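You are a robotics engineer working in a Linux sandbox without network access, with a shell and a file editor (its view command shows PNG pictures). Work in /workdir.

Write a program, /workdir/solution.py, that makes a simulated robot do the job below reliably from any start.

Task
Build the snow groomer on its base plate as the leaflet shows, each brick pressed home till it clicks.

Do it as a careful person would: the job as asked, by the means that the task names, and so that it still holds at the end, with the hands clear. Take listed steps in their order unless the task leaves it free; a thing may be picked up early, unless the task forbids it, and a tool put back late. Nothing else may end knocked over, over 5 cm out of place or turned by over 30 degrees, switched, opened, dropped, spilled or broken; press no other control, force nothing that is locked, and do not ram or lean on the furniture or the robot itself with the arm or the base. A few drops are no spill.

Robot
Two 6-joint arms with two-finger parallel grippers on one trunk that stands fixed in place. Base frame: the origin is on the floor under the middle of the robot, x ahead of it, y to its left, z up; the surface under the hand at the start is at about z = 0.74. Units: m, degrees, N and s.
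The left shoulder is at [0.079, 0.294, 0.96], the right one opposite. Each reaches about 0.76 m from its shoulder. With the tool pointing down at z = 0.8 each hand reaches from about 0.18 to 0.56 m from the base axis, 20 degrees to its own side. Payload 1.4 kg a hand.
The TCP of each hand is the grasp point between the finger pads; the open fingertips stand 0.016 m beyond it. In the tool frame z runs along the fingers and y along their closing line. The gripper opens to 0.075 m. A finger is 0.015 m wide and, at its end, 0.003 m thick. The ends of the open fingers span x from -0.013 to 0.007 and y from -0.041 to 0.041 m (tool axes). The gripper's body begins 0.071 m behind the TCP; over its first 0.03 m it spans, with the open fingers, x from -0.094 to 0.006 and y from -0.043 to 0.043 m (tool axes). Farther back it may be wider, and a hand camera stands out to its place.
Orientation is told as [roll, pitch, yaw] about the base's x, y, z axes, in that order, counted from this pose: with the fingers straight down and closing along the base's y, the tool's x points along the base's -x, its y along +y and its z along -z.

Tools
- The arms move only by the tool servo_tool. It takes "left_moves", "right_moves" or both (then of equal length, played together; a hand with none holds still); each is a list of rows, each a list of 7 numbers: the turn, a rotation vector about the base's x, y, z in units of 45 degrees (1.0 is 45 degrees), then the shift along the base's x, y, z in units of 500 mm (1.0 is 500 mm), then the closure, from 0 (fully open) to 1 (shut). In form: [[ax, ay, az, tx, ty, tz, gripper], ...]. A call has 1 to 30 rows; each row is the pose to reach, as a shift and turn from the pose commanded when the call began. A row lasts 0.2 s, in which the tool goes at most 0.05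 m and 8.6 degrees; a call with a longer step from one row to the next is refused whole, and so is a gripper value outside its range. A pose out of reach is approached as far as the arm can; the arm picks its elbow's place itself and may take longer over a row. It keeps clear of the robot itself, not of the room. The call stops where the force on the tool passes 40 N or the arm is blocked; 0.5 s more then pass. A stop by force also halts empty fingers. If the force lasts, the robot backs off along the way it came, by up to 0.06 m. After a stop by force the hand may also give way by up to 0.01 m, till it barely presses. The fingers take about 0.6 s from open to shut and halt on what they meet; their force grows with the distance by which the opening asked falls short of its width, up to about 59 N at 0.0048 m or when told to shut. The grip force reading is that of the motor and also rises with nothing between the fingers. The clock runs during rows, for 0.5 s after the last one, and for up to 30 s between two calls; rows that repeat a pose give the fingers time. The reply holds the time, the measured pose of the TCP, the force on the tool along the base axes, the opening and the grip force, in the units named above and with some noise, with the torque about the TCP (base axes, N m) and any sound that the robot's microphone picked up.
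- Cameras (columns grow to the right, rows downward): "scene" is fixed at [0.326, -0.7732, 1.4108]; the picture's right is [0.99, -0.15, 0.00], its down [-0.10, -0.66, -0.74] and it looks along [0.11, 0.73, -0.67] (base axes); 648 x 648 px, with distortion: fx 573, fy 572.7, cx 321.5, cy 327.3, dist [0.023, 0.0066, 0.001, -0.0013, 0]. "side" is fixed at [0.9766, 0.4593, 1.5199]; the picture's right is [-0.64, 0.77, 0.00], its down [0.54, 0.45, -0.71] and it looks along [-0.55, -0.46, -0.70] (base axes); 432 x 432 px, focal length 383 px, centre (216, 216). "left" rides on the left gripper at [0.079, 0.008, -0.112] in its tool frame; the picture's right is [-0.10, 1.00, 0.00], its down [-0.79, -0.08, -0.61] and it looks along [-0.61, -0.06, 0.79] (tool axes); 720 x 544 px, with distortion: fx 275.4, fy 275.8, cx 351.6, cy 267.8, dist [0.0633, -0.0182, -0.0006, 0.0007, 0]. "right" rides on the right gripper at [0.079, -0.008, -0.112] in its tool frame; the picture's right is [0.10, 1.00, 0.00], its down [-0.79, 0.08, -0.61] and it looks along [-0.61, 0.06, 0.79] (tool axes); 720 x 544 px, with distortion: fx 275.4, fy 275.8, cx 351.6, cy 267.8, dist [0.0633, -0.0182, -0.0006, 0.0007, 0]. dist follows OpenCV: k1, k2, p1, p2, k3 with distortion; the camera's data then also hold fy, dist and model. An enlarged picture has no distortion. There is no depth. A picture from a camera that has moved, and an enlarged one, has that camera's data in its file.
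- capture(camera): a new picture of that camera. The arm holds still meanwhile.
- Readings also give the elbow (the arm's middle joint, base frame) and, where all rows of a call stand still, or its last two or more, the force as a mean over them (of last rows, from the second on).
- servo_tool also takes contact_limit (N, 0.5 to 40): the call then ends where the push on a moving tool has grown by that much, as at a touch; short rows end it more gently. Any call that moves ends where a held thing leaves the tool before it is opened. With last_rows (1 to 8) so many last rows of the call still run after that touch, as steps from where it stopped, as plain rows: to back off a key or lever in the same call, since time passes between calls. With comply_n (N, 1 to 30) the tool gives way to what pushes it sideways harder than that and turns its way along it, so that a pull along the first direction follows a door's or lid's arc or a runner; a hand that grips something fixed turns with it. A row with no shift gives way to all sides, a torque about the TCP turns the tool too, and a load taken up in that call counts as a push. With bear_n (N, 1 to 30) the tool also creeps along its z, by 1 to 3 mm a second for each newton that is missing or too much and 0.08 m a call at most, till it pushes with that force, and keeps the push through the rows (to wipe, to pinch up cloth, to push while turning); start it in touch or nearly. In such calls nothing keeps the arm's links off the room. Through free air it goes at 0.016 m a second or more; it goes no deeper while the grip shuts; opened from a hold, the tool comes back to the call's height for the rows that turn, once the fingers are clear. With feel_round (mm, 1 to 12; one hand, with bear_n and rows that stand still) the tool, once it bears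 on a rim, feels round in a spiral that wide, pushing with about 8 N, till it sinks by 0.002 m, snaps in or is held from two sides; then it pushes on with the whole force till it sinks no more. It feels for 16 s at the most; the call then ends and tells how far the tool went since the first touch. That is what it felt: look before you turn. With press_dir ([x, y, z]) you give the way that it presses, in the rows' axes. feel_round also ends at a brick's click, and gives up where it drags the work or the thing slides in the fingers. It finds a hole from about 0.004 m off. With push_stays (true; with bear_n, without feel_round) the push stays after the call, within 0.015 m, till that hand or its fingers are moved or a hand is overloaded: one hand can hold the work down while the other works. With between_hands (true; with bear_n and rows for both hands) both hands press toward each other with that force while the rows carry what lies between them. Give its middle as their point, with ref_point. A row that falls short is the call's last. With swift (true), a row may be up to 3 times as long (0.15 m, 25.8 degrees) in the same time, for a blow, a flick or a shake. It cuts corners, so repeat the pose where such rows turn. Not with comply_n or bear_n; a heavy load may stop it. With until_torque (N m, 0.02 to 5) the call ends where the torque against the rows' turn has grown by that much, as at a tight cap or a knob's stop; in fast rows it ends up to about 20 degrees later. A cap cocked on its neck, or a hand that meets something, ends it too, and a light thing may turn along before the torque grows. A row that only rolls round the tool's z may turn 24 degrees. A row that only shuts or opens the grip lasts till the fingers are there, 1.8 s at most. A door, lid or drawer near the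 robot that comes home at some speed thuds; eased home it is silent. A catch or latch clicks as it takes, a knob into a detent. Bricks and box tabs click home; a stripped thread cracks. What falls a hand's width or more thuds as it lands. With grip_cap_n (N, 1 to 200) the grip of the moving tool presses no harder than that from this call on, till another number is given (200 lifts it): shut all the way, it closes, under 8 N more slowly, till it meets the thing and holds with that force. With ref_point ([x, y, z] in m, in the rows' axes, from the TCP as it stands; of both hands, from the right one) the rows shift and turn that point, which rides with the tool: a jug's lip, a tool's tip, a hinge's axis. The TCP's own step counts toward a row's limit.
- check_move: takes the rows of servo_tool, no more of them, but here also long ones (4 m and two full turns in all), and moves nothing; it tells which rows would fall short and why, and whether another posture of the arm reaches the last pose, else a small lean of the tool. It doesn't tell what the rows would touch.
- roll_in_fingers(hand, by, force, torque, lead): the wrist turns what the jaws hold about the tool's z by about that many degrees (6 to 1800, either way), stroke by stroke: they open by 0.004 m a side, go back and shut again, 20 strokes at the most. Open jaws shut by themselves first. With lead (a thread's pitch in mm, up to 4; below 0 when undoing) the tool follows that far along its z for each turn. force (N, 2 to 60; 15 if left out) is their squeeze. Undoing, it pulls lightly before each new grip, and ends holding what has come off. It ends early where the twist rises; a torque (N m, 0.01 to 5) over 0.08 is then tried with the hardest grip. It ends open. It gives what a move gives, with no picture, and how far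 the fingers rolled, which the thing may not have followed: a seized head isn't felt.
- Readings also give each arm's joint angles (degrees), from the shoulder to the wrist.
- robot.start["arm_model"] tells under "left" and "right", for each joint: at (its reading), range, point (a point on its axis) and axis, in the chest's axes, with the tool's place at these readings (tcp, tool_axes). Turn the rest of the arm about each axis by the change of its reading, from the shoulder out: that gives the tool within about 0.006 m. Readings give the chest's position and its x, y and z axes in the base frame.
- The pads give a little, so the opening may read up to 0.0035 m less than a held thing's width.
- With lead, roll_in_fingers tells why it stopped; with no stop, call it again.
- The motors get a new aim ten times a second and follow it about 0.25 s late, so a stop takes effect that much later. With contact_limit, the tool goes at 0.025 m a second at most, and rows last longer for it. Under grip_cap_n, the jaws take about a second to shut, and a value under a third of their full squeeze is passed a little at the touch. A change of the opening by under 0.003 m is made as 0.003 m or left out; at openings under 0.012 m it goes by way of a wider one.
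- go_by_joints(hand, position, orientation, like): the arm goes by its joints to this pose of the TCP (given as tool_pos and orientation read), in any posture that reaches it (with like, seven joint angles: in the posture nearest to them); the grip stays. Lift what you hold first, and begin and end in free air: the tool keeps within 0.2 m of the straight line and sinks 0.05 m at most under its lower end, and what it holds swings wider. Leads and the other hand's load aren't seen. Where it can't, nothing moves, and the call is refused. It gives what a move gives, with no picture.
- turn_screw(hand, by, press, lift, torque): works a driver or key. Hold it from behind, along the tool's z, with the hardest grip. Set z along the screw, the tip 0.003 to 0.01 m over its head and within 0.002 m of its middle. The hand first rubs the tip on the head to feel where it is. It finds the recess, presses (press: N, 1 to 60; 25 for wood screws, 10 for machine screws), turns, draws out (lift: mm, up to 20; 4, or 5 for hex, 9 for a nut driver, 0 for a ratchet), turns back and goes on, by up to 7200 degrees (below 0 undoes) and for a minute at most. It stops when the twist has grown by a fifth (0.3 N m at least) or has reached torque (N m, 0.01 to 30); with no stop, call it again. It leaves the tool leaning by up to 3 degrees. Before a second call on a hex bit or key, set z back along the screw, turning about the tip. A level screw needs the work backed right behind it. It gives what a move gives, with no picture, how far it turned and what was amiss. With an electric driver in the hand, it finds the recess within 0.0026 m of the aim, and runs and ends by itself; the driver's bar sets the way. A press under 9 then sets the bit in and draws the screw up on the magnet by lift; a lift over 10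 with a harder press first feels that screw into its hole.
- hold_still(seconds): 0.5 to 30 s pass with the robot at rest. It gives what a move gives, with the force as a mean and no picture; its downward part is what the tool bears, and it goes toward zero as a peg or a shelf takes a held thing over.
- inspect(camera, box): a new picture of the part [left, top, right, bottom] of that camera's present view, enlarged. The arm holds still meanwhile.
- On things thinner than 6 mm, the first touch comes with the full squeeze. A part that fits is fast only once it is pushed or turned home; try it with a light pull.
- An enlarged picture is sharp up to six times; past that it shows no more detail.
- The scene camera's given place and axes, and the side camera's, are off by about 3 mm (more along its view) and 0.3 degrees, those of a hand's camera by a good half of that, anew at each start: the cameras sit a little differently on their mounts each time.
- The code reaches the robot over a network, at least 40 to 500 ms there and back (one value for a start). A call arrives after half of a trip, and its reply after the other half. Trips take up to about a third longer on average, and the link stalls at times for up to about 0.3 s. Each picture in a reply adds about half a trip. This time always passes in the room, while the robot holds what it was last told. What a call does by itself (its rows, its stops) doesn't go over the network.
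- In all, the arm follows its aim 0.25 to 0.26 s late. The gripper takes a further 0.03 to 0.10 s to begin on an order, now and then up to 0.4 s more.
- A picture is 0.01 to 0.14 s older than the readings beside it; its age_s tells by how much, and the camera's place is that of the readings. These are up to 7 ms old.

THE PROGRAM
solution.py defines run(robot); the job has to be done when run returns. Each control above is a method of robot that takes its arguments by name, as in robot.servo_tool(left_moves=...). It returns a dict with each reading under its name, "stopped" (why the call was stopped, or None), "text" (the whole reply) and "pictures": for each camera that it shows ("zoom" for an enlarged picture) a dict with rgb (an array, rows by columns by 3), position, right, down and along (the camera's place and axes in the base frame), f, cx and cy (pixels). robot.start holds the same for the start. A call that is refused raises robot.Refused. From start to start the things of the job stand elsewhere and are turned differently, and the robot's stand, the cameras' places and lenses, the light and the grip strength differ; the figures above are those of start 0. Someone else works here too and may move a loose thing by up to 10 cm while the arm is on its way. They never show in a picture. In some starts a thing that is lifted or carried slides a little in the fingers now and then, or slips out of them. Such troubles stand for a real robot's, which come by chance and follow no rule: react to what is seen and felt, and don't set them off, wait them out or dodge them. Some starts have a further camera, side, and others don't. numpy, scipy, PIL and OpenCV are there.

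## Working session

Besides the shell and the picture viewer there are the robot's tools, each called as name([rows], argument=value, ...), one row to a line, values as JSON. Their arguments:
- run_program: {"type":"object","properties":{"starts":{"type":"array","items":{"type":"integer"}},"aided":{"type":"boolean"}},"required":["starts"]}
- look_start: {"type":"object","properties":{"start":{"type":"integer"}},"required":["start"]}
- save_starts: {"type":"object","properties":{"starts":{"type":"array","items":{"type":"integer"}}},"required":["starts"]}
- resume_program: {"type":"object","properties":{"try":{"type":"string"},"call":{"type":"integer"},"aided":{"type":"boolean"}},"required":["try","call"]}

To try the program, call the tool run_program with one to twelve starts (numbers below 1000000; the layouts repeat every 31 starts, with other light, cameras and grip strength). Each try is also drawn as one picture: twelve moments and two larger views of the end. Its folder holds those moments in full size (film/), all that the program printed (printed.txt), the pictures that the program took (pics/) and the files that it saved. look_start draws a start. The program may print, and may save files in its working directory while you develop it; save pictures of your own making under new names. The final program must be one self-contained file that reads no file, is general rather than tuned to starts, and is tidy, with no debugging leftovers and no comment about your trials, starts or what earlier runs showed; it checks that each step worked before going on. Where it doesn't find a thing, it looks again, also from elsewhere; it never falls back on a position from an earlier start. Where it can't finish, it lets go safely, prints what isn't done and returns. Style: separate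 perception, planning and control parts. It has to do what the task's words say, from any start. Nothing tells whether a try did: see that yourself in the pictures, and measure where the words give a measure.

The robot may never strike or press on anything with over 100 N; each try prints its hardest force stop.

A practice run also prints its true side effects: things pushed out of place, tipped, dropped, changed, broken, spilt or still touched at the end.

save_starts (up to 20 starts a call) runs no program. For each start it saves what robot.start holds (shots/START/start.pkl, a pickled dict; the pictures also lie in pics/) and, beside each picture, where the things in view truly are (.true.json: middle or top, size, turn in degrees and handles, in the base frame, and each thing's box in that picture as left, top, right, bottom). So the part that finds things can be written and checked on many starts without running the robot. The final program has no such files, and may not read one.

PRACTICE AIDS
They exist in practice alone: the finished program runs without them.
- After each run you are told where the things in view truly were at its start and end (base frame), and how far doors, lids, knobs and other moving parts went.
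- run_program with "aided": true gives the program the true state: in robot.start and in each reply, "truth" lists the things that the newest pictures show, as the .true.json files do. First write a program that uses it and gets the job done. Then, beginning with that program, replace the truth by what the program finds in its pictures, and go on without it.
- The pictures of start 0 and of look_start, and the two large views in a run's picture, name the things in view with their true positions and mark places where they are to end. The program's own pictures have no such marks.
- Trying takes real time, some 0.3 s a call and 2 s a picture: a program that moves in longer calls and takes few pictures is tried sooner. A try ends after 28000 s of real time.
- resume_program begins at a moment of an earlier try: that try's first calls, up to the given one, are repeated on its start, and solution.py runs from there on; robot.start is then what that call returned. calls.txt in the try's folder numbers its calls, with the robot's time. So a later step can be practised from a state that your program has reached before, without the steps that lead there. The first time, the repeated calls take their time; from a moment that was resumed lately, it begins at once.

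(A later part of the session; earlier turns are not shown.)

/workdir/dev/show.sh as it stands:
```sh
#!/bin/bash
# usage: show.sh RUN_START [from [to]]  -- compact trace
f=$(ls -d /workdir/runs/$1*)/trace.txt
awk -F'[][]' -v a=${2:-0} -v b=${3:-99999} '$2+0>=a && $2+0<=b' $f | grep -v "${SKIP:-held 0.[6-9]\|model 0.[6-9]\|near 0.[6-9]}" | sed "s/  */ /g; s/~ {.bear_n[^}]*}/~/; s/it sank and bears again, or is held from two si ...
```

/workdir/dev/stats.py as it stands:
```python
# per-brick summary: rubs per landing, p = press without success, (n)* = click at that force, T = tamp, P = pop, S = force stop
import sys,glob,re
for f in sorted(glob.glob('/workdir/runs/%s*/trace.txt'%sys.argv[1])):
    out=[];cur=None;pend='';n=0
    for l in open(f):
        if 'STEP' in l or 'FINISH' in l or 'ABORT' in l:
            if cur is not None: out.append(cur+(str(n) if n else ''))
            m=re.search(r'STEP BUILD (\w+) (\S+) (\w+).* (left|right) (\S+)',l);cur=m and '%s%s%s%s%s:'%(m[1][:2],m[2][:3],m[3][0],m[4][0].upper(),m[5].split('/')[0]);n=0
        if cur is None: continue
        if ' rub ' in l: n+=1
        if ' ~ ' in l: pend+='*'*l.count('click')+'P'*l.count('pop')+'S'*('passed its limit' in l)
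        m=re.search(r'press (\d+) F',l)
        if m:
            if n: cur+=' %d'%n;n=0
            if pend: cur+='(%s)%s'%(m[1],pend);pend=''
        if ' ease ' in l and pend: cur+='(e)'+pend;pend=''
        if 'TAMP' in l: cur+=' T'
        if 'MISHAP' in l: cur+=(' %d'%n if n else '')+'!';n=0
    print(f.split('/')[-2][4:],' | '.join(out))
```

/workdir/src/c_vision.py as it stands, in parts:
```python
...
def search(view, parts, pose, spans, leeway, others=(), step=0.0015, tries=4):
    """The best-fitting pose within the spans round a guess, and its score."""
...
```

run_program(starts=[140,141,142,143,144,145,146,147])

```text
start 140: the program ran to its end; ended at 1726 s after 1005 calls; force stops 19, the hardest at 46 N; side effects: none; picture: runs/031_start140/film.png
truly, at the start (base frame, m): light blue base plate middle [0.571, -0.23, 0.745], turned -9.0 degrees; yellow two-by-four sloped brick middle [0.515, -0.376, 0.752], turned -128.0 degrees; grey two-by-four brick middle [0.461, 0.307, 0.752], turned -38.0 degrees; black two-by-two sloped brick middle [0.651, -0.519, 0.752], turned 58.0 degrees; black two-by-two sloped brick middle [0.628, -0.371, 0.752], turned 15.0 degrees; black two-by-four brick middle [0.388, -0.275, 0.752], turned 123.0 degrees; black two-by-four brick middle [0.44, 0.085, 0.752], turned -91.0 degrees; red two-by-six brick middle [0.649, 0.219, 0.752], turned 6.0 degrees; yellow one-by-two brick middle [0.385, -0.104, 0.752], turned -7.0 degrees; yellow one-by-two brick middle [0.477, -0.014, 0.752], turned 179.0 degrees; red two-by-six brick middle [0.438, -0.517, 0.752], turned 78.0 degrees; white two-by-four brick middle [0.595, 0.053, 0.752], turned -58.0 degrees; red two-by-four sloped brick middle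 [0.525, -0.494, 0.752], turned 109.0 degrees; red two-by-four building plate middle [0.39, -0.169, 0.745], turned 49.0 degrees; orange round brick middle [0.45, 0.182, 0.752], turned -119.0 degrees; grey round brick middle [0.506, -0.051, 0.752], turned -22.0 degrees
truly, at the end (base frame, m): light blue base plate middle [0.511, -0.228, 0.745], turned -58.0 degrees; yellow two-by-four sloped brick middle [0.554, -0.296, 0.758], turned -58.0 degrees; grey two-by-four brick middle [0.468, -0.161, 0.758], turned 32.0 degrees; black two-by-two sloped brick middle [0.555, -0.238, 0.758], turned -58.0 degrees; black two-by-two sloped brick middle [0.501, -0.273, 0.758], turned -58.0 degrees; black two-by-four brick middle [0.475, -0.232, 0.758], turned 122.0 degrees; black two-by-four brick middle [0.529, -0.198, 0.758], turned 122.0 degrees; red two-by-six brick middle [0.494, -0.201, 0.777], turned -148.0 degrees; yellow one-by-two brick middle [0.497, -0.266, 0.777], turned -148.0 degrees; yellow one-by-two brick middle [0.551, -0.232, 0.777], turned 32.0 degrees; red two-by-six brick middle [0.511, -0.228, 0.777], turned -148.0 degrees; white two-by-four brick middle [0.511, -0.228, 0.797], turned -148.0 degrees; red two-by-four sloped brick middle [0.494, -0.202, 0.797], turned 122.0 degrees; red two-by-four building plate middle [0.511, -0.228, 0.809], turned 32.0 degrees; orange round brick middle [0.511, -0.228, 0.822], turned -58.0 degrees; grey round brick middle [0.321, -0.017, 0.748], turned 113.0 degrees
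not done: 1 of the bricks on the plate didn't click

start 141: the program ran to its end; ended at 1449 s after 811 calls; force stops 1, the hardest at 42 N; side effects: none; picture: runs/031_start141/film.png
truly, at the start (base frame, m): light blue base plate middle [0.564, -0.027, 0.745], turned 179.0 degrees; yellow two-by-four sloped brick middle [0.575, -0.258, 0.752], turned -122.0 degrees; grey two-by-four brick middle [0.618, 0.151, 0.752], turned -2.0 degrees; black two-by-two sloped brick middle [0.374, -0.196, 0.752], turned 171.0 degrees; black two-by-two sloped brick middle [0.473, -0.216, 0.752], turned -120.0 degrees; black two-by-four brick middle [0.48, -0.141, 0.752], turned -33.0 degrees; black two-by-four brick middle [0.499, 0.223, 0.752], turned 122.0 degrees; red two-by-six brick middle [0.587, 0.233, 0.752], turned -93.0 degrees; yellow one-by-two brick middle [0.624, 0.445, 0.752], turned 42.0 degrees; yellow one-by-two brick middle [0.641, 0.23, 0.752], turned -11.0 degrees; red two-by-six brick middle [0.644, -0.434, 0.752], turned -28.0 degrees; white two-by-four brick middle [0.385, -0.127, 0.752], turned 173.0 degrees; red two-by-four sloped brick middle [0.448, -0.287, 0.752], turned 57.0 degrees; red two-by-four building plate middle [0.514, -0.421, 0.745], turned -140.0 degrees; orange round brick middle [0.545, 0.356, 0.752], turned -147.0 degrees; grey round brick middle [0.39, 0.407, 0.752], turned -12.0 degrees
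truly, at the end (base frame, m): light blue base plate middle [0.457, 0.055, 0.745], turned -120.0 degrees; yellow two-by-four sloped brick middle [0.417, -0.014, 0.758], turned -120.0 degrees; grey two-by-four brick middle [0.496, 0.125, 0.758], turned -30.0 degrees; black two-by-two sloped brick middle [0.469, 0.011, 0.758], turned -120.0 degrees; black two-by-two sloped brick middle [0.413, 0.043, 0.758], turned -120.0 degrees; black two-by-four brick middle [0.492, 0.053, 0.758], turned 60.0 degrees; black two-by-four brick middle [0.437, 0.085, 0.758], turned 60.0 degrees; red two-by-six brick middle [0.457, 0.055, 0.777], turned 150.0 degrees; yellow one-by-two brick middle [0.417, 0.05, 0.777], turned -30.0 degrees; yellow one-by-two brick middle [0.473, 0.018, 0.777], turned -30.0 degrees; red two-by-six brick middle [0.473, 0.083, 0.777], turned -30.0 degrees; white two-by-four brick middle [0.457, 0.055, 0.796], turned -30.0 degrees; red two-by-four sloped brick middle [0.473, 0.083, 0.797], turned 60.0 degrees; red two-by-four building plate middle [0.457, 0.055, 0.809], turned -30.0 degrees; orange round brick middle [0.457, 0.055, 0.822], turned 150.0 degrees; grey round brick middle [0.448, 0.088, 0.816], turned -133.0 degrees

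start 142: the program ran to its end; ended at 1872 s after 1115 calls; force stops 17, the hardest at 47 N; side effects: none; picture: runs/031_start142/film.png
truly, at the start (base frame, m): light blue base plate middle [0.493, -0.019, 0.745], turned 177.0 degrees; yellow two-by-four sloped brick middle [0.39, -0.36, 0.752], turned -33.0 degrees; grey two-by-four brick middle [0.627, 0.279, 0.752], turned 132.0 degrees; black two-by-two sloped brick middle [0.525, -0.143, 0.752], turned 120.0 degrees; black two-by-two sloped brick middle [0.684, -0.393, 0.752], turned -175.0 degrees; black two-by-four brick middle [0.545, -0.476, 0.752], turned 136.0 degrees; black two-by-four brick middle [0.443, 0.278, 0.752], turned 166.0 degrees; red two-by-six brick middle [0.48, 0.482, 0.752], turned 28.0 degrees; yellow one-by-two brick middle [0.342, -0.077, 0.752], turned -175.0 degrees; yellow one-by-two brick middle [0.542, 0.409, 0.752], turned -14.0 degrees; red two-by-six brick middle [0.591, -0.212, 0.752], turned 96.0 degrees; white two-by-four brick middle [0.424, 0.157, 0.752], turned 90.0 degrees; red two-by-four sloped brick middle [0.409, -0.157, 0.752], turned 34.0 degrees; red two-by-four building plate middle [0.501, -0.337, 0.745], turned -138.0 degrees; orange round brick middle [0.522, 0.208, 0.752], turned 148.0 degrees; grey round brick middle [0.564, 0.099, 0.752], turned -168.0 degrees
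truly, at the end (base frame, m): light blue base plate middle [0.473, -0.039, 0.745], turned 121.0 degrees; yellow two-by-four sloped brick middle [0.514, -0.108, 0.758], turned -59.0 degrees; grey two-by-four brick middle [0.432, 0.029, 0.758], turned 31.0 degrees; black two-by-two sloped brick middle [0.462, -0.083, 0.758], turned -59.0 degrees; black two-by-two sloped brick middle [0.517, -0.051, 0.758], turned -59.0 degrees; black two-by-four brick middle [0.492, -0.009, 0.758], turned -59.0 degrees; black two-by-four brick middle [0.437, -0.042, 0.758], turned 121.0 degrees; red two-by-six brick middle [0.473, -0.039, 0.777], turned -149.0 degrees; yellow one-by-two brick middle [0.458, -0.076, 0.777], turned -149.0 degrees; yellow one-by-two brick middle [0.513, -0.044, 0.777], turned -150.0 degrees; red two-by-six brick middle [0.457, -0.012, 0.777], turned 31.0 degrees; white two-by-four brick middle [0.473, -0.039, 0.797], turned 31.0 degrees; red two-by-four sloped brick middle [0.457, -0.012, 0.797], turned 121.0 degrees; red two-by-four building plate middle [0.473, -0.039, 0.809], turned -149.0 degrees; orange round brick middle [0.522, 0.208, 0.752], turned 148.0 degrees; grey round brick middle [0.385, 0.015, 0.757], turned 36.0 degrees
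the black 2x2 slope isn't where it was
the grey round brick isn't in its seat
no way on is seen
no way on is seen
not done: the grey round brick of step 9
not done: the orange round brick of step 9
not done: 1 of the bricks on the plate didn't click

start 143: the program ran to its end; ended at 1427 s after 840 calls; force stops 0; side effects: none; picture: runs/031_start143/film.png
truly, at the start (base frame, m): light blue base plate middle [0.631, -0.189, 0.745], turned -1.0 degrees; yellow two-by-four sloped brick middle [0.443, -0.106, 0.752], turned -20.0 degrees; grey two-by-four brick middle [0.673, 0.079, 0.752], turned 65.0 degrees; black two-by-two sloped brick middle [0.444, -0.422, 0.752], turned -168.0 degrees; black two-by-two sloped brick middle [0.732, -0.441, 0.752], turned -83.0 degrees; black two-by-four brick middle [0.437, -0.194, 0.752], turned 6.0 degrees; black two-by-four brick middle [0.438, 0.381, 0.752], turned 51.0 degrees; red two-by-six brick middle [0.513, 0.013, 0.752], turned -52.0 degrees; yellow one-by-two brick middle [0.489, 0.212, 0.752], turned 51.0 degrees; yellow one-by-two brick middle [0.476, 0.275, 0.752], turned 85.0 degrees; red two-by-six brick middle [0.438, -0.3, 0.752], turned -133.0 degrees; white two-by-four brick middle [0.639, -0.028, 0.752], turned -151.0 degrees; red two-by-four sloped brick middle [0.534, -0.432, 0.752], turned -68.0 degrees; red two-by-four building plate middle [0.487, -0.555, 0.745], turned 101.0 degrees; orange round brick middle [0.578, 0.189, 0.752], turned 132.0 degrees; grey round brick middle [0.478, 0.091, 0.752], turned -88.0 degrees
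truly, at the end (base frame, m): light blue base plate middle [0.498, -0.259, 0.745], turned -59.0 degrees; yellow two-by-four sloped brick middle [0.539, -0.328, 0.758], turned -59.0 degrees; grey two-by-four brick middle [0.457, -0.19, 0.758], turned -149.0 degrees; black two-by-two sloped brick middle [0.487, -0.303, 0.758], turned -59.0 degrees; black two-by-two sloped brick middle [0.542, -0.27, 0.758], turned -59.0 degrees; black two-by-four brick middle [0.462, -0.262, 0.758], turned -59.0 degrees; black two-by-four brick middle [0.517, -0.229, 0.758], turned -59.0 degrees; red two-by-six brick middle [0.482, -0.232, 0.777], turned 31.0 degrees; yellow one-by-two brick middle [0.483, -0.296, 0.777], turned 31.0 degrees; yellow one-by-two brick middle [0.538, -0.263, 0.777], turned 31.0 degrees; red two-by-six brick middle [0.498, -0.259, 0.777], turned 31.0 degrees; white two-by-four brick middle [0.498, -0.259, 0.797], turned 31.0 degrees; red two-by-four sloped brick middle [0.482, -0.232, 0.797], turned 121.0 degrees; red two-by-four building plate middle [0.498, -0.259, 0.809], turned -149.0 degrees; orange round brick middle [0.498, -0.259, 0.822], turned 121.0 degrees; grey round brick middle [0.465, -0.251, 0.816], turned 51.0 degrees
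the red 2x6 brick sits in the fingers so that they would meet the model
the right hand touched something on its way down

start 144: the program ran to its end; ended at 1283 s after 732 calls; force stops 0; side effects: none; picture: runs/031_start144/film.png
truly, at the start (base frame, m): light blue base plate middle [0.477, -0.017, 0.745], turned 90.0 degrees; yellow two-by-four sloped brick middle [0.364, -0.018, 0.752], turned -153.0 degrees; grey two-by-four brick middle [0.493, 0.164, 0.752], turned 88.0 degrees; black two-by-two sloped brick middle [0.543, -0.164, 0.752], turned -91.0 degrees; black two-by-two sloped brick middle [0.61, -0.338, 0.752], turned 178.0 degrees; black two-by-four brick middle [0.44, -0.241, 0.752], turned -176.0 degrees; black two-by-four brick middle [0.594, -0.022, 0.752], turned 31.0 degrees; red two-by-six brick middle [0.602, 0.282, 0.752], turned 23.0 degrees; yellow one-by-two brick middle [0.311, 0.395, 0.752], turned 149.0 degrees; yellow one-by-two brick middle [0.617, 0.13, 0.752], turned 46.0 degrees; red two-by-six brick middle [0.416, -0.417, 0.752], turned -142.0 degrees; white two-by-four brick middle [0.387, 0.176, 0.752], turned -3.0 degrees; red two-by-four sloped brick middle [0.338, -0.307, 0.752], turned -57.0 degrees; red two-by-four building plate middle [0.384, -0.17, 0.745], turned -30.0 degrees; orange round brick middle [0.411, 0.245, 0.752], turned -75.0 degrees; grey round brick middle [0.384, 0.327, 0.752], turned -109.0 degrees
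truly, at the end (base frame, m): light blue base plate middle [0.38, -0.023, 0.745], turned 91.0 degrees; yellow two-by-four sloped brick middle [0.381, -0.103, 0.758], turned -89.0 degrees; grey two-by-four brick middle [0.378, 0.057, 0.758], turned 1.0 degrees; black two-by-two sloped brick middle [0.348, -0.055, 0.758], turned -89.0 degrees; black two-by-two sloped brick middle [0.412, -0.054, 0.758], turned -89.0 degrees; black two-by-four brick middle [0.347, -0.007, 0.758], turned -89.0 degrees; black two-by-four brick middle [0.411, -0.006, 0.758], turned -89.0 degrees; red two-by-six brick middle [0.379, 0.009, 0.777], turned -179.0 degrees; yellow one-by-two brick middle [0.348, -0.047, 0.777], turned 1.0 degrees; yellow one-by-two brick middle [0.412, -0.046, 0.777], turned 1.0 degrees; red two-by-six brick middle [0.38, -0.023, 0.777], turned 1.0 degrees; white two-by-four brick middle [0.38, -0.023, 0.797], turned 1.0 degrees; red two-by-four sloped brick middle [0.379, 0.009, 0.797], turned 91.0 degrees; red two-by-four building plate middle [0.38, -0.023, 0.809], turned 1.0 degrees; orange round brick middle [0.38, -0.023, 0.822], turned -89.0 degrees; grey round brick middle [0.355, 0.001, 0.816], turned 175.0 degrees
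the right hand doesn't reach far enough
the red 2x6 brick sits in the fingers so that they would meet the model

start 145: the program ran to its end; ended at 1018 s after 618 calls; force stops 0; side effects: none; picture: runs/031_start145/film.png
truly, at the start (base frame, m): light blue base plate middle [0.566, -0.013, 0.745], turned 163.0 degrees; yellow two-by-four sloped brick middle [0.454, -0.351, 0.752], turned 82.0 degrees; grey two-by-four brick middle [0.584, 0.219, 0.752], turned 2.0 degrees; black two-by-two sloped brick middle [0.513, -0.419, 0.752], turned 146.0 degrees; black two-by-two sloped brick middle [0.454, -0.188, 0.752], turned -170.0 degrees; black two-by-four brick middle [0.673, -0.347, 0.752], turned 112.0 degrees; black two-by-four brick middle [0.707, 0.436, 0.752], turned 13.0 degrees; red two-by-six brick middle [0.481, 0.315, 0.752], turned -33.0 degrees; yellow one-by-two brick middle [0.385, 0.219, 0.752], turned -73.0 degrees; yellow one-by-two brick middle [0.461, 0.188, 0.752], turned 132.0 degrees; red two-by-six brick middle [0.51, -0.196, 0.752], turned 93.0 degrees; white two-by-four brick middle [0.37, -0.12, 0.752], turned 81.0 degrees; red two-by-four sloped brick middle [0.371, -0.272, 0.752], turned -110.0 degrees; red two-by-four building plate middle [0.602, -0.219, 0.745], turned 130.0 degrees; orange round brick middle [0.524, 0.154, 0.752], turned -29.0 degrees; grey round brick middle [0.334, -0.014, 0.752], turned 131.0 degrees
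truly, at the end (base frame, m): light blue base plate middle [0.459, -0.019, 0.745], turned 121.0 degrees; yellow two-by-four sloped brick middle [0.5, -0.087, 0.758], turned -59.0 degrees; grey two-by-four brick middle [0.418, 0.05, 0.758], turned 31.0 degrees; black two-by-two sloped brick middle [0.448, -0.063, 0.758], turned -59.0 degrees; black two-by-two sloped brick middle [0.503, -0.03, 0.758], turned -59.0 degrees; black two-by-four brick middle [0.424, -0.022, 0.758], turned 121.0 degrees; black two-by-four brick middle [0.478, 0.011, 0.758], turned -59.0 degrees; red two-by-six brick middle [0.443, 0.009, 0.777], turned 31.0 degrees; yellow one-by-two brick middle [0.444, -0.056, 0.777], turned -149.0 degrees; yellow one-by-two brick middle [0.499, -0.023, 0.777], turned 31.0 degrees; red two-by-six brick middle [0.459, -0.019, 0.777], turned 31.0 degrees; white two-by-four brick middle [0.459, -0.019, 0.796], turned 31.0 degrees; red two-by-four sloped brick middle [0.443, 0.009, 0.797], turned 121.0 degrees; red two-by-four building plate middle [0.459, -0.019, 0.809], turned -149.0 degrees; orange round brick middle [0.459, -0.019, 0.822], turned -59.0 degrees; grey round brick middle [0.426, -0.011, 0.816], turned -18.0 degrees

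start 146: the program ran to its end; ended at 2472 s after 1900 calls; force stops 0; side effects: groomer is still touched; picture: runs/031_start146/film.png
truly, at the start (base frame, m): light blue base plate middle [0.477, -0.065, 0.745], turned -91.0 degrees; yellow two-by-four sloped brick middle [0.586, -0.362, 0.752], turned 5.0 degrees; grey two-by-four brick middle [0.611, 0.254, 0.752], turned 21.0 degrees; black two-by-two sloped brick middle [0.37, -0.334, 0.752], turned 152.0 degrees; black two-by-two sloped brick middle [0.599, -0.139, 0.752], turned -85.0 degrees; black two-by-four brick middle [0.338, -0.104, 0.752], turned -96.0 degrees; black two-by-four brick middle [0.36, 0.12, 0.752], turned 60.0 degrees; red two-by-six brick middle [0.437, 0.366, 0.752], turned 132.0 degrees; yellow one-by-two brick middle [0.433, 0.183, 0.752], turned 154.0 degrees; yellow one-by-two brick middle [0.473, 0.102, 0.752], turned -124.0 degrees; red two-by-six brick middle [0.419, -0.257, 0.752], turned -165.0 degrees; white two-by-four brick middle [0.332, 0.026, 0.752], turned 141.0 degrees; red two-by-four sloped brick middle [0.503, -0.261, 0.752], turned 177.0 degrees; red two-by-four building plate middle [0.322, -0.182, 0.745], turned 159.0 degrees; orange round brick middle [0.381, 0.463, 0.752], turned 61.0 degrees; grey round brick middle [0.305, 0.199, 0.752], turned -131.0 degrees
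truly, at the end (base frame, m): light blue base plate middle [0.449, -0.11, 0.745], turned -89.0 degrees; yellow two-by-four sloped brick middle [0.45, -0.19, 0.758], turned -89.0 degrees; grey two-by-four brick middle [0.448, -0.03, 0.758], turned 1.0 degrees; black two-by-two sloped brick middle [0.418, -0.143, 0.758], turned -89.0 degrees; black two-by-two sloped brick middle [0.482, -0.142, 0.758], turned -89.0 degrees; black two-by-four brick middle [0.417, -0.095, 0.758], turned -89.0 degrees; black two-by-four brick middle [0.481, -0.094, 0.758], turned 91.0 degrees; red two-by-six brick middle [0.411, 0.092, 0.787], turned 121.0 degrees; yellow one-by-two brick middle [0.482, -0.134, 0.777], turned -179.0 degrees; yellow one-by-two brick middle [0.417, -0.135, 0.777], turned -179.0 degrees; red two-by-six brick middle [0.449, -0.11, 0.777], turned -179.0 degrees; white two-by-four brick middle [0.332, 0.026, 0.752], turned 141.0 degrees; red two-by-four sloped brick middle [0.503, -0.261, 0.752], turned 177.0 degrees; red two-by-four building plate middle [0.322, -0.182, 0.745], turned 159.0 degrees; orange round brick middle [0.381, 0.463, 0.752], turned 61.0 degrees; grey round brick middle [0.305, 0.199, 0.752], turned -131.0 degrees
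the right hand shut at 0 mm instead of 25 mm
the red 2x6 brick isn't where it was
the red 2x6 brick slipped out of the left hand
the right hand shut at 0 mm instead of 25 mm
the right hand shut at 0 mm instead of 25 mm
the right hand shut at 0 mm instead of 25 mm
the right hand shut at 0 mm instead of 25 mm

start 147: the program ran to its end; ended at 1328 s after 797 calls; force stops 1, the hardest at 44 N; side effects: none; picture: runs/031_start147/film.png
truly, at the start (base frame, m): light blue base plate middle [0.624, -0.035, 0.745], turned -12.0 degrees; yellow two-by-four sloped brick middle [0.515, -0.231, 0.752], turned 69.0 degrees; grey two-by-four brick middle [0.379, 0.128, 0.752], turned -66.0 degrees; black two-by-two sloped brick middle [0.767, -0.316, 0.752], turned -1.0 degrees; black two-by-two sloped brick middle [0.443, -0.189, 0.752], turned -1.0 degrees; black two-by-four brick middle [0.434, -0.47, 0.752], turned -106.0 degrees; black two-by-four brick middle [0.451, -0.042, 0.752], turned -145.0 degrees; red two-by-six brick middle [0.561, 0.23, 0.752], turned 78.0 degrees; yellow one-by-two brick middle [0.372, 0.375, 0.752], turned -60.0 degrees; yellow one-by-two brick middle [0.471, 0.126, 0.752], turned -110.0 degrees; red two-by-six brick middle [0.59, -0.195, 0.752], turned 81.0 degrees; white two-by-four brick middle [0.38, 0.038, 0.752], turned -81.0 degrees; red two-by-four sloped brick middle [0.546, -0.345, 0.752], turned -43.0 degrees; red two-by-four building plate middle [0.592, -0.482, 0.745], turned 76.0 degrees; orange round brick middle [0.499, 0.398, 0.752], turned 103.0 degrees; grey round brick middle [0.446, 0.072, 0.752], turned 150.0 degrees
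truly, at the end (base frame, m): light blue base plate middle [0.509, 0.223, 0.745], turned -89.0 degrees; yellow two-by-four sloped brick middle [0.51, 0.143, 0.758], turned -89.0 degrees; grey two-by-four brick middle [0.508, 0.303, 0.758], turned 1.0 degrees; black two-by-two sloped brick middle [0.541, 0.192, 0.758], turned -89.0 degrees; black two-by-two sloped brick middle [0.477, 0.191, 0.758], turned -89.0 degrees; black two-by-four brick middle [0.541, 0.24, 0.758], turned 91.0 degrees; black two-by-four brick middle [0.477, 0.239, 0.758], turned -89.0 degrees; red two-by-six brick middle [0.509, 0.223, 0.777], turned 1.0 degrees; yellow one-by-two brick middle [0.477, 0.199, 0.777], turned -180.0 degrees; yellow one-by-two brick middle [0.541, 0.2, 0.777], turned 1.0 degrees; red two-by-six brick middle [0.509, 0.255, 0.777], turned 1.0 degrees; white two-by-four brick middle [0.509, 0.223, 0.797], turned 1.0 degrees; red two-by-four sloped brick middle [0.509, 0.255, 0.797], turned 91.0 degrees; red two-by-four building plate middle [0.509, 0.224, 0.809], turned 1.0 degrees; orange round brick middle [0.509, 0.224, 0.822], turned -179.0 degrees; grey round brick middle [0.485, 0.247, 0.816], turned 38.0 degrees
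the black 2x2 slope isn't where it was
the black 2x4 brick slipped out of the left hand
```

```bash
cd /workdir; sed -i "s/if ' rub ' in l: n+=1/if ' rub ' in l: n+=1\n        if 'LAND' in l: cur+=(' %d'%n if n else '')+'L';n=0/" dev/stats.py; python dev/stats.py 031
```

```text
start140 gr2x4bR0:L(30)* | ye2x4sR0:L(30)* | bl2x2sR0:L 7(18)*(e)P T(36)* | bl2x2sR0:L 1(18)*(e)P T(36)* | bl2x4bR0:L 1(30)* | bl2x4bR20:L 1(30)*P(36)* | ye1x2bR0:L 1(18)* | ye1x2bR10:L(18)* | re2x6bR0:L(30)* | re2x6bR0:L(30)* | wh2x4bR0:L 1(30)* | re2x4pR0:L 1(30)* | re2x4sR20:L 1(36)* | grroubR0:L T T T T T(46)S T(46)S T(46)S T(46)S T(46)S T(46)S T(46)S T(46)S T(46)S | orroubR0:L(18)* T(46)S T(46)S T(46)S T(46)S T T T(46)S T(46)S T(46)S T(46)S T(46)S T(46)S
start141 gr2x4bL0:L 1(30)* | ye2x4sR10:L(99)* | bl2x2sR10:L 3(99)* | bl2x2sR20:L 6(30)* | bl2x4bL0:L 1(30)* | bl2x4bR20:L(30)* | ye1x2bL0:L 5(99)*(e)P T(e)* | ye1x2bR0:L 3(18)* | re2x6bL10:L 2(99)S T(36)* | re2x6bL10:L 1(30)* | wh2x4bR-10:L 4(30)* | re2x4pR20:L 2(30)* | re2x4sL-10:L(36)* | grroubL0:L(18)*P(30)*(e)P T(e)* | orroubL10:L 1(18)*(e)P T(e)*
start142 gr2x4bL0:L(30)* | ye2x4sR0:L 8(36)* | bl2x2sR0:L(36)* | bl2x2sR-10:L(18)* | bl2x4bL10:L 1(30)* | bl2x4bR10:L 2(30)* | ye1x2bR0:L 5 4L 1(18)* | ye1x2bL20:L 1(99)*P(e)*PP T(18)*(46)S T T(46)S T(e)* | re2x6bL0:L 3(30)*(e)PP T(46)*S T(46)S T(46)S T(46)S T(46)S T T(46)S T(46)S T(46)S T(46)S T(46)S T(46)S T(46)S T(46)S T(46)S T(46)S | re2x6bR10:L(30)* | wh2x4bL-10:L(30)* | re2x4pR10:L 1(30)* | re2x4sR0:L(30)* | grroubL20:L 1 T T T T!!!
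start143 gr2x4bR0:L(30)* | ye2x4sR0:L 1(30)* | bl2x2sR-10:L(18)*P(30)*(e)P T(e)* | bl2x2sR0:L(18)* | bl2x4bR0:L(30)* | bl2x4bR0:L 1(30)* | ye1x2bR0:L 1(18)* | ye1x2bR0:L 3 4(18)* | re2x6bR0:! | re2x6bR0:L 1(30)* | re2x6bR10:L 1(30)* | wh2x4bR0:L(30)* | re2x4pR10:L 1(30)* | re2x4sR0:L(30)* | grroubR0:! | grroubR0:L 3(18)* | orroubR0:L(18)*
start144 gr2x4bL0:L 1(30)* | ye2x4sR0:L 1(36)* | bl2x2sR10:L(30)*(e)P T(18)* | bl2x2sR20:! | bl2x2sR0:L(30)* | bl2x4bR0:L 2(30)* | bl2x4bR0:L(18)* | ye1x2bL0:L 1(18)*(e)P T(e)* | ye1x2bR0:L 5(18)* | re2x6bR0:! | re2x6bR10:L(30)* | re2x6bL0:L 1(30)* | wh2x4bL0:L 4(18)* | re2x4pR0:L 1(30)* | re2x4sR0:L(30)* | grroubL0:L 3(18)*(e)P T(e)* | orroubL10:L 2(18)*
start145 gr2x4bL20:L 1(30)* | ye2x4sR0:L 1(30)* | bl2x2sR0:L 2(18)* | bl2x2sL20:L 1(18)*(e)P T(18)* | bl2x4bR0:L(30)* | bl2x4bL10:L 1(30)* | ye1x2bL-10:L 1(18)* | ye1x2bL20:L(18)* | re2x6bR10:L(36)* | re2x6bL10:L 1(30)* | wh2x4bR10:L(18)* | re2x4pR20:L 1(18)* | re2x4sR0:L 3 1(30)* | grroubR0:L 1(18)* | orroubL-10:L(18)*(e)P T(e)*
start146 gr2x4bL20:L 1(30)* | ye2x4sR0:L 1(30)* | bl2x2sR0:L 1(18)*(e)P | bl2x2sR0:L(18)** | bl2x4bR0:L(30)* | bl2x4bR10:L 1(18)* | ye1x2bR0:L(18)* | ye1x2bR0:L 2(18)* | re2x6bR10:! | re2x6bR0:L(18)* | re2x6bR0:! | re2x6bR0:! | re2x6bR0:! | re2x6bR0:!
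start147 gr2x4bL0:L 1(30)* | ye2x4sL0:L(30)* | bl2x2sL0:L(18)*(e)P T(e)* | bl2x2sL0:L 6(99)*(e)P T(46)*S | bl2x4bL0:L(30)* | bl2x4bL0:! | bl2x4bL-10:L 2(30)*P(36)*P(99)*P(99)*P(99)**P | ye1x2bL0:L 4(18)* | ye1x2bL0:L(18)* | re2x6bL10:L 1(30)* | re2x6bL0:L(18)* | wh2x4bL0:L 2(30)* | re2x4pL0:L(30)* | re2x4sL0:L(36)*(e)P T(18)* | grroubL0:L 1(18)* | orroubL0:L(18)*
```

```bash
cd /workdir; for s in 140 142; do n=$(grep "STEP BUILD grey round" runs/031_start$s/trace.txt | head -1 | sed 's/\[\([0-9]*\)\].*/\1/'); SKIP=zzz dev/show.sh 031_start$s $n $((n+48)) | cut -c1-120; echo; done
```

```text
[631] model 0.74 -1.3 0.8 -0.6 -0.1 -0.3 0.3
[631] DONE short 0 q [ 18. 40. 80. 56. 111. 72.]
[631] STEP BUILD grey round brick right 0/16 cost 0.2 from [ 0.501 -0.053] to [-0.024 -0.024] t=1037
[633] near 0.77 3.8 3.5 -1.6 -0.1 0.1 5.6
[635] near 0.73 -1.0 0.3 -0.2 0.3 0.6 -3.0
[637] shut 14.4 0.2 0.1 0.1 0.4 0.1 -0.8
[640] held 0.53 1.7 -1.7 -2.3 -0.1 -0.1 -0.0
[643] held 0.52 0.3 -0.6 -1.0 0.0 0.0 -0.0
[643] model 0.72 -1.6 0.2 -1.1 -0.1 -0.0 0.2
[643] Ew -1.5 2.1 24.3 0.2 0.3 -1.0 off 2.43 s 0.52 0.72 F 4.1 1.4 -0.3
[646] held 0.56 -0.1 0.0 0.0 0.1 0.1 -0.0
[646] E -1.7 1.0 10.2 0.1 -0.1 0.0 off 2.06 s 0.56 0.73 F -3.8 -1.0 0.2
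[648] E -0.6 0.8 8.4 0.1 -0.1 0.3 off 1.03 s 0.56 0.71 F -1.5 -0.7 0.6
[650] E -0.6 0.8 8.3 0.1 -0.0 0.3 off 1.04 s 0.56 0.72 F -0.4 0.1 0.0
[653] held 0.54 0.1 -0.1 -0.2 -0.0 0.0 0.0
[653] E 0.1 0.7 7.6 0.1 -0.0 0.4 off 0.66 s 0.54 0.71 F -4.1 -1.2 0.8
[656] held 0.55 -0.0 -0.0 -0.0 -0.0 0.2 -0.0
[656] E 0.0 0.6 7.4 0.0 0.2 0.4 off 0.58 s 0.55 0.72 F 0.7 -0.1 0.6
[656] LAND 0.0 0.6 7.4 T2.8
[657] n -0.0 0.0 -5.0 -> 1.2 0.8 2.3 lead -1.0 0.5 -2.7 F 0.7
[658] Et 0.9 0.4 2.3 0.1 0.1 0.5 off 1.00 s 0.55 0.72 F 0.1 0.3 0.7
[659] press 18 F 1.4 0.2 21.1 T -0.14 -0.01 0.03
[660] press 30 F 1.1 0.8 27.9 T -0.13 -0.04 0.02
[661] Et 0.8 0.5 1.3 0.4 -0.1 0.6 off 0.94 s 0.55 0.70 F 1.1 0.8 27.9
[662] press 36 F -1.9 0.6 28.4 T -0.12 -0.14 -0.03
[663] press 99 F -1.4 1.9 29.5 T -0.07 -0.06 -0.01
[664] press 99 F -2.0 1.8 34.5 T -0.03 -0.15 -0.04
[665] press 99 F -3.2 -0.5 34.4 T 0.0 -0.16 -0.06
[666] press 99 F -3.4 1.2 32.5 T 0.01 -0.17 -0.03
[667] press 99 F -4.7 0.7 34.2 T -0.01 -0.14 -0.05
[669] ease F 0.0 0.7 5.6 T -0.04 -0.08 -0.03
[673] model 0.70 6.6 -1.1 -0.9 -0.2 -0.1 -0.8
[673] DONE short 1 q [ 9. 41. 75. 65. 91. 62.]
[673] TAMP right [-24. -24. 103.] 0/0t
[675] model 0.70 1.3 0.0 -1.0 -0.1 -0.1 -0.2
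[679] press 18 F -1.3 0.2 1.5 T 0.0 0.05 0.0

[892] model 0.72 0.5 0.4 -0.0 -0.3 -0.1 -0.1
[892] DONE short 1 q [ 41. 56. 51. 71. 88. -79.]
[892] STEP BUILD grey round brick left 20/16 cost 2.5 from [0.563 0.1 ] to [-0.024 -0.024] t=1499
[896] near 0.82 2.2 1.4 -3.4 -0.4 -0.4 -15.5
[898] near 0.77 -0.5 -0.4 1.2 0.0 -0.4 12.8
[900] shut 14.4 -0.8 0.2 -0.9 0.5 -0.4 0.6
[903] held 0.66 2.2 -0.3 -2.1 -0.3 2.8 -0.0
[905] model 0.73 1.1 0.2 -0.5 -0.6 -0.3 -0.3
[905] Ew -5.0 0.3 24.8 0.8 0.6 0.9 off 4.94 s 0.66 0.73 F 3.3 -2.2 0.1
[907] E -2.0 -1.4 8.8 0.3 -0.7 -0.2 off 2.48 s 0.66 0.75 F -0.7 -0.3 1.3
[909] E -1.6 0.2 6.5 0.3 -0.6 -0.2 off 1.65 s 0.66 0.75 F -3.2 2.7 0.8
[909] LAND -1.6 0.2 6.5 T2.8
[910] n 0.8 0.0 -4.1 -> -1.3 -0.5 2.9 lead -0.0 0.8 -0.1 F 0.2
[911] Et -0.8 0.2 3.0 0.3 -0.6 -0.2 off 0.84 s 0.66 0.75 F -2.0 2.4 0.2
[912] press 18 F -1.0 0.3 21.1 T -0.11 -0.05 0.03
[913] press 30 F 0.2 0.2 24.5 T -0.23 -0.09 0.01
[914] Et -0.5 0.3 2.7 0.2 -0.7 -0.2 off 0.62 s 0.66 0.76 F 0.2 0.2 24.5
[917] ease F -3.6 3.6 5.3 T 0.0 -0.01 0.03
[918] Et -0.5 0.3 2.7 0.2 -1.4 -0.6 off 0.57 s 0.66 0.76 F -3.6 3.6 5.3
[918] rub aim 0.0 T2.8
[919] n 2.6 -0.0 1.0 -> -0.4 -0.4 2.9 lead -4.4 0.4 -4.0 F 5.9
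[920] n 2.5 0.0 1.0 -> -0.3 -0.0 2.7 lead -2.1 -0.0 -2.9 F 7.2
[921] n 2.4 0.0 1.0 -> 0.1 0.0 2.7 lead -0.2 -0.1 -1.9 F 5.6
[922] Et -0.4 0.2 2.7 -0.3 -0.1 -0.7 off 0.47 s 0.66 0.76 F -4.9 4.1 5.6
[923] press 18 F -2.0 2.5 17.3 T -0.12 -0.01 0.0
[924] press 30 F 2.5 -0.8 25.9 T -0.2 -0.02 -0.02
[925] Et -0.3 0.2 2.6 0.1 -0.5 -0.6 off 0.46 s 0.66 0.75 F 2.5 -0.8 25.9
[926] press 36 F -1.2 0.2 33.1 T -0.34 -0.18 0.01
[927] press 99 F 1.7 -1.1 36.1 T -0.23 -0.14 0.03
[928] press 99 F -1.8 1.0 33.0 T -0.33 -0.17 0.03
[929] press 99 F -1.5 1.0 33.8 T -0.31 -0.18 0.05
[930] press 99 F -2.4 2.3 32.7 T -0.18 -0.26 -0.01
[931] press 99 F -0.3 0.6 36.2 T -0.2 -0.11 0.01
[934] ease F -1.7 1.6 6.1 T 0.02 0.01 -0.01
[938] model 0.70 -1.0 2.7 -0.4 -0.5 -0.3 1.3
[938] DONE short 2 q [ 39. 40. 75. 42. 78. -23.]
[939] TAMP right [-24. -24. 103.] 0/0t
```

```bash
cd /workdir; cat > dev/heights.py <<'E'
# z seen in light touch (missed) and just before a successful press, by shape
import sys,glob,re,numpy as np,collections
A=collections.defaultdict(list);B=collections.defaultdict(list);H=collections.defaultdict(list)
for run in sys.argv[1:]:
  for f in sorted(glob.glob('/workdir/runs/%s*/trace.txt'%run)):
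    zs=[];last=None;name=None;pre=None;first=False
    def flush():
        global zs
        if zs: A[name].append(np.median(zs))
        zs=[]
    for l in open(f):
        if 'STEP' in l:
            flush();m=re.search(r'STEP BUILD (.*) (left|right)',l);name=m and m[1];pre=None
        m=re.search(r' Et (.*) \| off (\S+).* F (\S+) (\S+) (\S+)',l)
        if m:
            z=float(m[1].split()[2]);F=float(m[5])
            if F<10: last=z
            if float(m[2])>1.0 and 1.2<F<10: zs.append(z)
        if 'press 18' in l and pre is None: pre=last
        if 'click' in l and pre is not None and name: B[name].append(pre);pre=None;last=None
for k in sorted(set(A)|set(B)):
    print('%-20s'%k,'touch',*('%.1f'%x for x in sorted(A[k])),'| caught',*np.percentile(B[k],[0,10,25,50,75,90,100]).round(1))
E
python dev/heights.py 030 031; grep -n "def fit_held" -B3 -A50 src/d_survey.py; sed -n 60,257p src/c_vision.py
```

```text
black 2x2 slope      touch 3.9 4.1 4.2 4.2 4.2 4.3 4.3 4.3 4.4 4.4 4.4 | caught 2.4 3.0 3.2 3.3 3.5 3.6 3.6
black 2x4 brick      touch 3.9 3.9 4.0 4.0 4.0 4.1 4.1 4.1 4.2 4.2 4.3 | caught 3.0 3.1 3.1 3.3 3.5 3.6 4.2
grey 2x4 brick       touch 4.1 4.1 4.2 4.2 4.3 4.3 4.3 4.3 4.5 | caught 3.2 3.2 3.3 3.4 3.5 3.6 4.3
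grey round brick     touch 3.2 4.2 4.3 4.5 4.7 6.5 6.9 | caught 0.9 1.4 2.2 3.6 4.3 4.4 4.5
orange round brick   touch | caught 2.8 2.9 3.0 3.0 3.2 3.7 4.0
red 2x4 plate        touch 3.9 4.1 4.2 4.2 4.2 4.2 4.2 4.3 4.3 4.4 | caught 2.8 2.9 3.0 3.2 3.4 3.7 3.8
red 2x4 slope        touch 4.2 4.4 4.5 4.7 4.7 4.7 | caught 3.1 3.3 3.4 3.5 3.8 3.9 4.7
red 2x6 brick        touch 4.1 4.1 4.2 4.2 | caught 3.0 3.1 3.2 3.3 3.4 3.7 4.2
white 2x4 brick      touch 4.1 4.2 4.2 4.3 4.3 4.4 4.4 4.6 | caught 3.1 3.2 3.4 3.5 3.6 3.9 4.5
yellow 1x2 brick     touch 3.8 3.8 3.9 3.9 4.0 4.0 4.0 4.0 4.0 4.0 4.1 4.1 4.2 4.3 4.4 4.5 | caught 2.5 2.5 2.7 3.2 3.9 4.0 4.3
yellow 2x4 slope     touch 4.0 4.3 4.4 4.4 4.8 | caught 3.0 3.0 3.1 3.3 3.4 3.6 3.6
285-    return better if plausible and score > max(there + 0.15, 0.45) else None
286-
287-
288:def fit_held(view, shape, held, sure):
289-    """The pose in the tool's frame and the score of a brick in the fingers; `sure` is the score that it last had.
290-
291-    It is sought close by first. Between the pads it can only slide, and swing about their closing line."""
292-    middle = view.tool @ frame(apply(held, UP * shape.height / 2))
293-    parts = [(shape, inv(middle) @ view.tool @ held)]
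294-    edges, fits = Edges(view, parts, middle), [(0, 0, middle)]
295-    for spans, step in (([0.003, 0.001, 0.003, 0, 0, 0], 0.0004), ([0.01, 0.001, 0.01, 0, 0.35, 0], 0.001)):
296-        if len(edges) < 10 or max(fit[1] for fit in fits) > sure - 0.05:
297-            break
298-        grid = pose_grid(middle, spans, [step] * 3 + [step / 0.02] * 3)
299-        for index in np.argsort(-edges.score(grid, 0.5 * step * view.scale(middle[:3, 3]), most=200))[:12:3]:
300-            pose = refine([view], parts, grid[index], BETWEEN_PADS, reaches=(6, 4, 3, 2))
301-            for pose in (pose, refine([view], parts, pose, IN_FINGERS, reaches=(3, 2, 1.5, 1.5))):
302-                score, moved = match(view, parts, pose), untwist(inv(middle) @ pose)
303-                fits.append((score - 0.03 * np.linalg.norm(moved / SLIDING), score, pose))
304-    _, score, pose = max(fits, key=lambda fit: fit[0])
305-    return inv(view.tool) @ pose @ parts[0][1], score
306-
307-
308-def sits_as_before(view, shape, held):
309-    """Whether the edges of a brick in the fingers still show where they did."""
310-    pose = view.tool @ held
311-    edges = Edges(view, alone(shape), pose)
312-    fitted = refine([view], alone(shape), pose, IN_FINGERS)
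313-    if len(edges) < 10 or edges.score(fitted) < 0.45:
314-        return False
315-    moved = edges.slopes(pose) @ untwist(inv(pose) @ fitted)
316-    return np.sqrt(np.mean(moved ** 2)) < max(1.0, 0.0002 * view.scale(pose[:3, 3]))
317-
318-
319-def find_strays(view, shape, last, world):
320-    """Where a brick that fell from this pose seems to be, best first."""
321-    things, finds, tinted = world.things(), [], Colours(view, world.table).kinds[KINDS[shape.colour]]
322-    for drop in np.arange(0, last[2, 3] - world.table + 0.003, 0.005):
323-        pose, score = search(view, alone(shape), raised(last, -drop), [0.024, 0.024, 0, 0, 0, 0.3], FALLEN, things, step=0.002)
324-        mask = silhouette(view, apply(pose, shape.corners))
325-        if score > 0.5 and tinted[mask].mean() > 0.5:
326-            finds.append(Find(shape, pose, score, 0))
327-    return sorted(finds, key=lambda find: -find.score)
    def edge_field(self, blur):
        """Edge directions as doubled-angle vectors of length up to 1, whatever the contrast."""
        blur = 2 ** (round(2 * np.log2(max(blur, 0.5))) / 2)
        if not self._fields:
            gx, gy = cv2.Sobel(self.log, -1, 1, 0) / 8, cv2.Sobel(self.log, -1, 0, 1) / 8
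            power = (gx * gx + gy * gy).sum(2)
            weight = 1 / (power + 0.015 ** 2 + 3 * np.median(power))
            self._fields[0] = np.dstack([(gx * gx - gy * gy).sum(2) * weight, 2 * (gx * gy).sum(2) * weight])
        if blur not in self._fields:
            doubled = cv2.GaussianBlur(self._fields[0], (0, 0), blur) * max(1, blur / 1.5) ** 0.7
            doubled[[0, -1]] = doubled[:, [0, -1]] = 0
            self._fields[blur] = doubled
        return self._fields[blur]


def behind_planes(planes, points, eye):
    """Which points a convex body hides from the eye."""
    height = points @ planes[:, :3].T + planes[:, 3] + 0.00005
    rate = (eye - points) @ planes[:, :3].T
    rate[abs(rate) < 1e-9] = 1e-9
    reach = -height / rate
    enter = np.where(rate < 0, reach, 0).max(1).clip(0)
    return enter < np.where(rate > 0, reach, 1).min(1).clip(None, 1)


def behind_studs(studs, points, eye):
    """Which points the studs on one top face hide from the eye."""
    hidden = np.zeros(len(points), bool)
    ray = eye - points
    rise = np.where(abs(ray[:, 2]) < 1e-9, 1e-9, ray[:, 2])
    ends = np.sort((studs[0, 2] + np.array([0, STUD_HEIGHT - 0.0001]) - points[:, 2:]) / rise[:, None]).clip(0, 1)
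    low = np.flatnonzero(ends[:, 1] > ends[:, 0])
    flat, offset = ray[low, None, :2], studs[None, :, :2] - points[low, None, :2]
    share = ((offset * flat).sum(2) / ((flat * flat).sum(2) + 1e-12)).clip(ends[low, :1], ends[low, 1:])
    hidden[low] = (((offset - share[..., None] * flat) ** 2).sum(2) < (STUD_RADIUS - 0.0002) ** 2).any(1)
    return hidden


def hidden_by(view, points, others):
    """Which points lie behind the other things, given as (shape, pose), or behind the hand."""
    hidden = np.zeros(len(points), bool)
    for shape, pose in others:
        local, eye = apply(inv(pose), points), apply(inv(pose), view.eye)
        hidden |= behind_planes(shape.planes, local, eye) | behind_studs(shape.studs, local, eye)
    local = apply(inv(view.pose), points)
    for planes in view.blockers:
        hidden |= behind_planes(planes, local, np.zeros(3))
    return hidden


class Edges:
    """The edge points of a rigid group of shapes that show in a view when it stands near `pose`."""

    def __init__(self, view, parts, pose, others=(), border=3):
        points, tangents, on_body, owner = [], [], [], []
        for index, (shape, place) in enumerate(parts):
            p, t, b = shape.points, shape.tangents, shape.on_body
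            if shape.form == "round":
                eye = apply(inv(pose @ place), view.eye)
                side = unit(np.cross(UP, eye)) * shape.radius * 1.01
                for foot in (side, -side):
                    more, along = line_samples(foot, foot + UP * shape.height, 0.0015)
                    p, t, b = np.r_[p, more], np.r_[t, along], np.r_[b, np.ones(len(more), bool)]
            points.append(apply(place, p))
            tangents.append(t @ place[:3, :3].T)
            on_body.append(b)
            owner.append(np.full(len(p), index))
        points, tangents, on_body, owner = map(np.concatenate, (points, tangents, on_body, owner))
        world = apply(pose, points)
        seen = view.inside(view.project(world), border)
        seen[seen] = ~hidden_by(view, world[seen], [(s, pose @ p) for s, p in parts] + list(others))
        self.view = view
        self.points, self.tangents, self.on_body, self.owner = points[seen], tangents[seen], on_body[seen], owner[seen]

    def __len__(self):
        return len(self.points)

    def _project(self, poses, pick=slice(None)):
        """Pixels and unit normals of the points, and the points in the camera's frame."""
        to_camera = inv(self.view.pose) @ poses
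        rotation = np.swapaxes(to_camera[..., :3, :3], -1, -2)
        local = self.points[pick] @ rotation + to_camera[..., None, :3, 3]
        along = self.tangents[pick] @ rotation
        along = unit(along[..., :2] * local[..., 2:] - local[..., :2] * along[..., 2:])
        return self.view.pixels(local), along[..., ::-1] * [-1, 1], local

    def agreement(self, poses, blur=1.0, pick=slice(None)):
        """For each point, how well the picture's edge direction agrees with it (-1 to 1)."""
        pixels, normal, _ = self._project(poses, pick)
        doubled = self.view.at(self.view.edge_field(blur), pixels)
        nx, ny = normal[..., 0], normal[..., 1]
        return doubled[..., 0] * (nx * nx - ny * ny) + doubled[..., 1] * 2 * nx * ny

    def score(self, poses, blur=1.0, most=None):
        """Mean agreement for one pose or a stack; outlines and studs count alike."""
        poses = np.asarray(poses)
        if poses.ndim == 3 and len(poses) > 1000:
            return np.concatenate([self.score(poses[i:i + 1000], blur, most) for i in range(0, len(poses), 1000)])
        total = np.zeros(poses.shape[:-2])
        for group in (np.flatnonzero(self.on_body), np.flatnonzero(~self.on_body)):
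            if most and len(group) > most // 2:
                group = np.random.default_rng(0).choice(group, most // 2, replace=False)
            if len(group):
                total = total + self.agreement(poses, blur, group).sum(-1) / max(len(group), 12) / 2
        return total

    def slopes(self, pose):
        """How far each edge moves across itself in the picture by a twist of the pose."""
        _, normal, local = self._project(pose)
        flat = normal * self.view.f / local[:, 2:]
        by_shift = np.c_[flat, -(flat * local[:, :2]).sum(1) / local[:, 2]] @ (inv(self.view.pose) @ pose)[:3, :3]
        return np.c_[by_shift, np.cross(self.points, by_shift)]

    def equations(self, pose, reach):
        """The slopes, the offsets to the strongest edges within `reach` pixels, and their weights."""
        pixels, normal, _ = self._project(pose)
        steps = np.arange(-reach - 1, reach + 1.01, 0.5)
        probe = (pixels[:, None] + normal[:, None] * steps[:, None]).astype(np.float32)
        profile = cv2.remap(self.view.smooth, probe[..., 0], probe[..., 1], cv2.INTER_CUBIC,
                            borderMode=cv2.BORDER_REPLICATE)
        slope = np.linalg.norm((profile[:, 2:] - profile[:, :-2]) / profile.mean(1, keepdims=True), axis=2)
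        middle = slope[:, 1:-1]
        peaks = (middle >= slope[:, :-2]) & (middle > slope[:, 2:])
        merit = peaks * np.sqrt(middle) * np.exp(-0.5 * (steps[2:-2] / reach) ** 2)
        best, rows = merit.argmax(1), np.arange(len(self))
        a, b, c = slope[rows, best], slope[rows, best + 1], slope[rows, best + 2]
        offset = steps[2:-2][best] + (0.25 * (a - c) / np.minimum(a - 2 * b + c, -1e-9)).clip(-0.25, 0.25)
        weight = peaks[rows, best] * b * b / (b * b + 0.04 ** 2)
        return self.slopes(pose), offset, weight

    def climb(self, pose, leeway, size):
        """Moves the pose uphill on the blurred score, which reaches about `size` pixels, past the nearest edges."""
        slopes, random = self.slopes(pose), np.random.default_rng(0)
        spread = np.linalg.cholesky(np.linalg.inv(slopes.T @ slopes / len(self) / size ** 2 + np.diag(1 / np.square(leeway))))
        moved = np.zeros(6)
        for share in (1, 1, 1, 0.7, 0.7, 0.5, 0.5, 0.35):
            steps = random.normal(size=(50, 6)) @ spread.T * share * 0.45
            tries = moved + np.r_[steps, -steps]
            merit = self.score(pose @ twists(tries), 0.7 * size * share, most=400) - 0.004 * ((tries / leeway) ** 2).sum(1)
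            moved = tries[np.argsort(-merit)[:10]].mean(0)
        return pose @ twist(moved)


def refine(views, parts, pose, leeway, others=(), reaches=(4, 3, 2, 1.5, 1.5), prior=None):
    """Moves the pose till the edges fit; `leeway` holds six standard deviations in its own axes."""
    prior, stiffness = pose if prior is None else prior, np.diag(1 / np.square(leeway))
    edges = [e for e in (Edges(view, parts, pose, others) for view in views) if len(e) > 5]
    for reach in reaches if edges else ():
        slopes, offset, weight = map(np.concatenate, zip(*(e.equations(pose, reach) for e in edges)))
        pull, step = stiffness @ untwist(inv(pose) @ prior), np.zeros(6)
        for width in (reach, reach / 2, reach / 3):
            weighted = slopes.T * (weight / (1 + ((offset - slopes @ step) / width) ** 2) ** 2)
            step = np.linalg.solve(weighted @ slopes + stiffness, weighted @ offset + pull)
        pose = pose @ twist(step)
    return pose


def match(view, parts, pose, others=()):
    edges = Edges(view, parts, pose, others)
    return float(edges.score(pose)) if len(edges) else 0.0


def pose_grid(pose, spans, steps):
    """All poses within the spans (three shifts, three turns, own axes) round a pose."""
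    axes = [np.arange(-int(span / step + 0.5), int(span / step + 0.5) + 1) * step if span else [0.0]
            for span, step in zip(spans, steps)]
    return pose @ twists(np.stack(np.meshgrid(*axes, indexing="ij"), -1).reshape(-1, 6))


def search(view, parts, pose, spans, leeway, others=(), step=0.0015, tries=4):
    """The best-fitting pose within the spans round a guess, and its score."""
    edges = Edges(view, parts, pose, others)
    if len(edges) < 10:
        return pose, 0.0
    extent = max(np.sqrt(edges.points.var(0).sum()) * 1.2, 0.008)
    grid = pose_grid(pose, spans, [step] * 3 + [step / extent] * 3)
    blur = 0.55 * step * view.scale(pose[:3, 3])
    scores = edges.score(grid, blur, most=300)
    found = []
    for _ in range(tries):
        best = grid[scores.argmax()]
        start = edges.climb(best, leeway, max(2.0, 2 * blur))
        fitted = refine([view], parts, start, leeway, others, (max(2.5, blur), 2.5, 2, 1.5, 1.5), best)
        found.append((fitted, match(view, parts, fitted, others)))
        apart = np.linalg.norm(grid[:, :3, 3] - best[:3, 3], axis=1) + extent * np.linalg.norm(
            grid[:, :3, :3] - best[:3, :3], axis=(1, 2)) / np.sqrt(2)
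        scores[apart < 2.5 * step] = -np.inf
        if not np.isfinite(scores.max()):
            break
    return max(found, key=lambda f: f[1])


def alone(shape):
    return [(shape, np.eye(4))]


FREE = np.array([0.01, 0.01, 0.01, 0.1, 0.1, 0.1])
ON_TABLE = np.array([0.01, 0.01, 0.002, 0.005, 0.005, 0.2])
```

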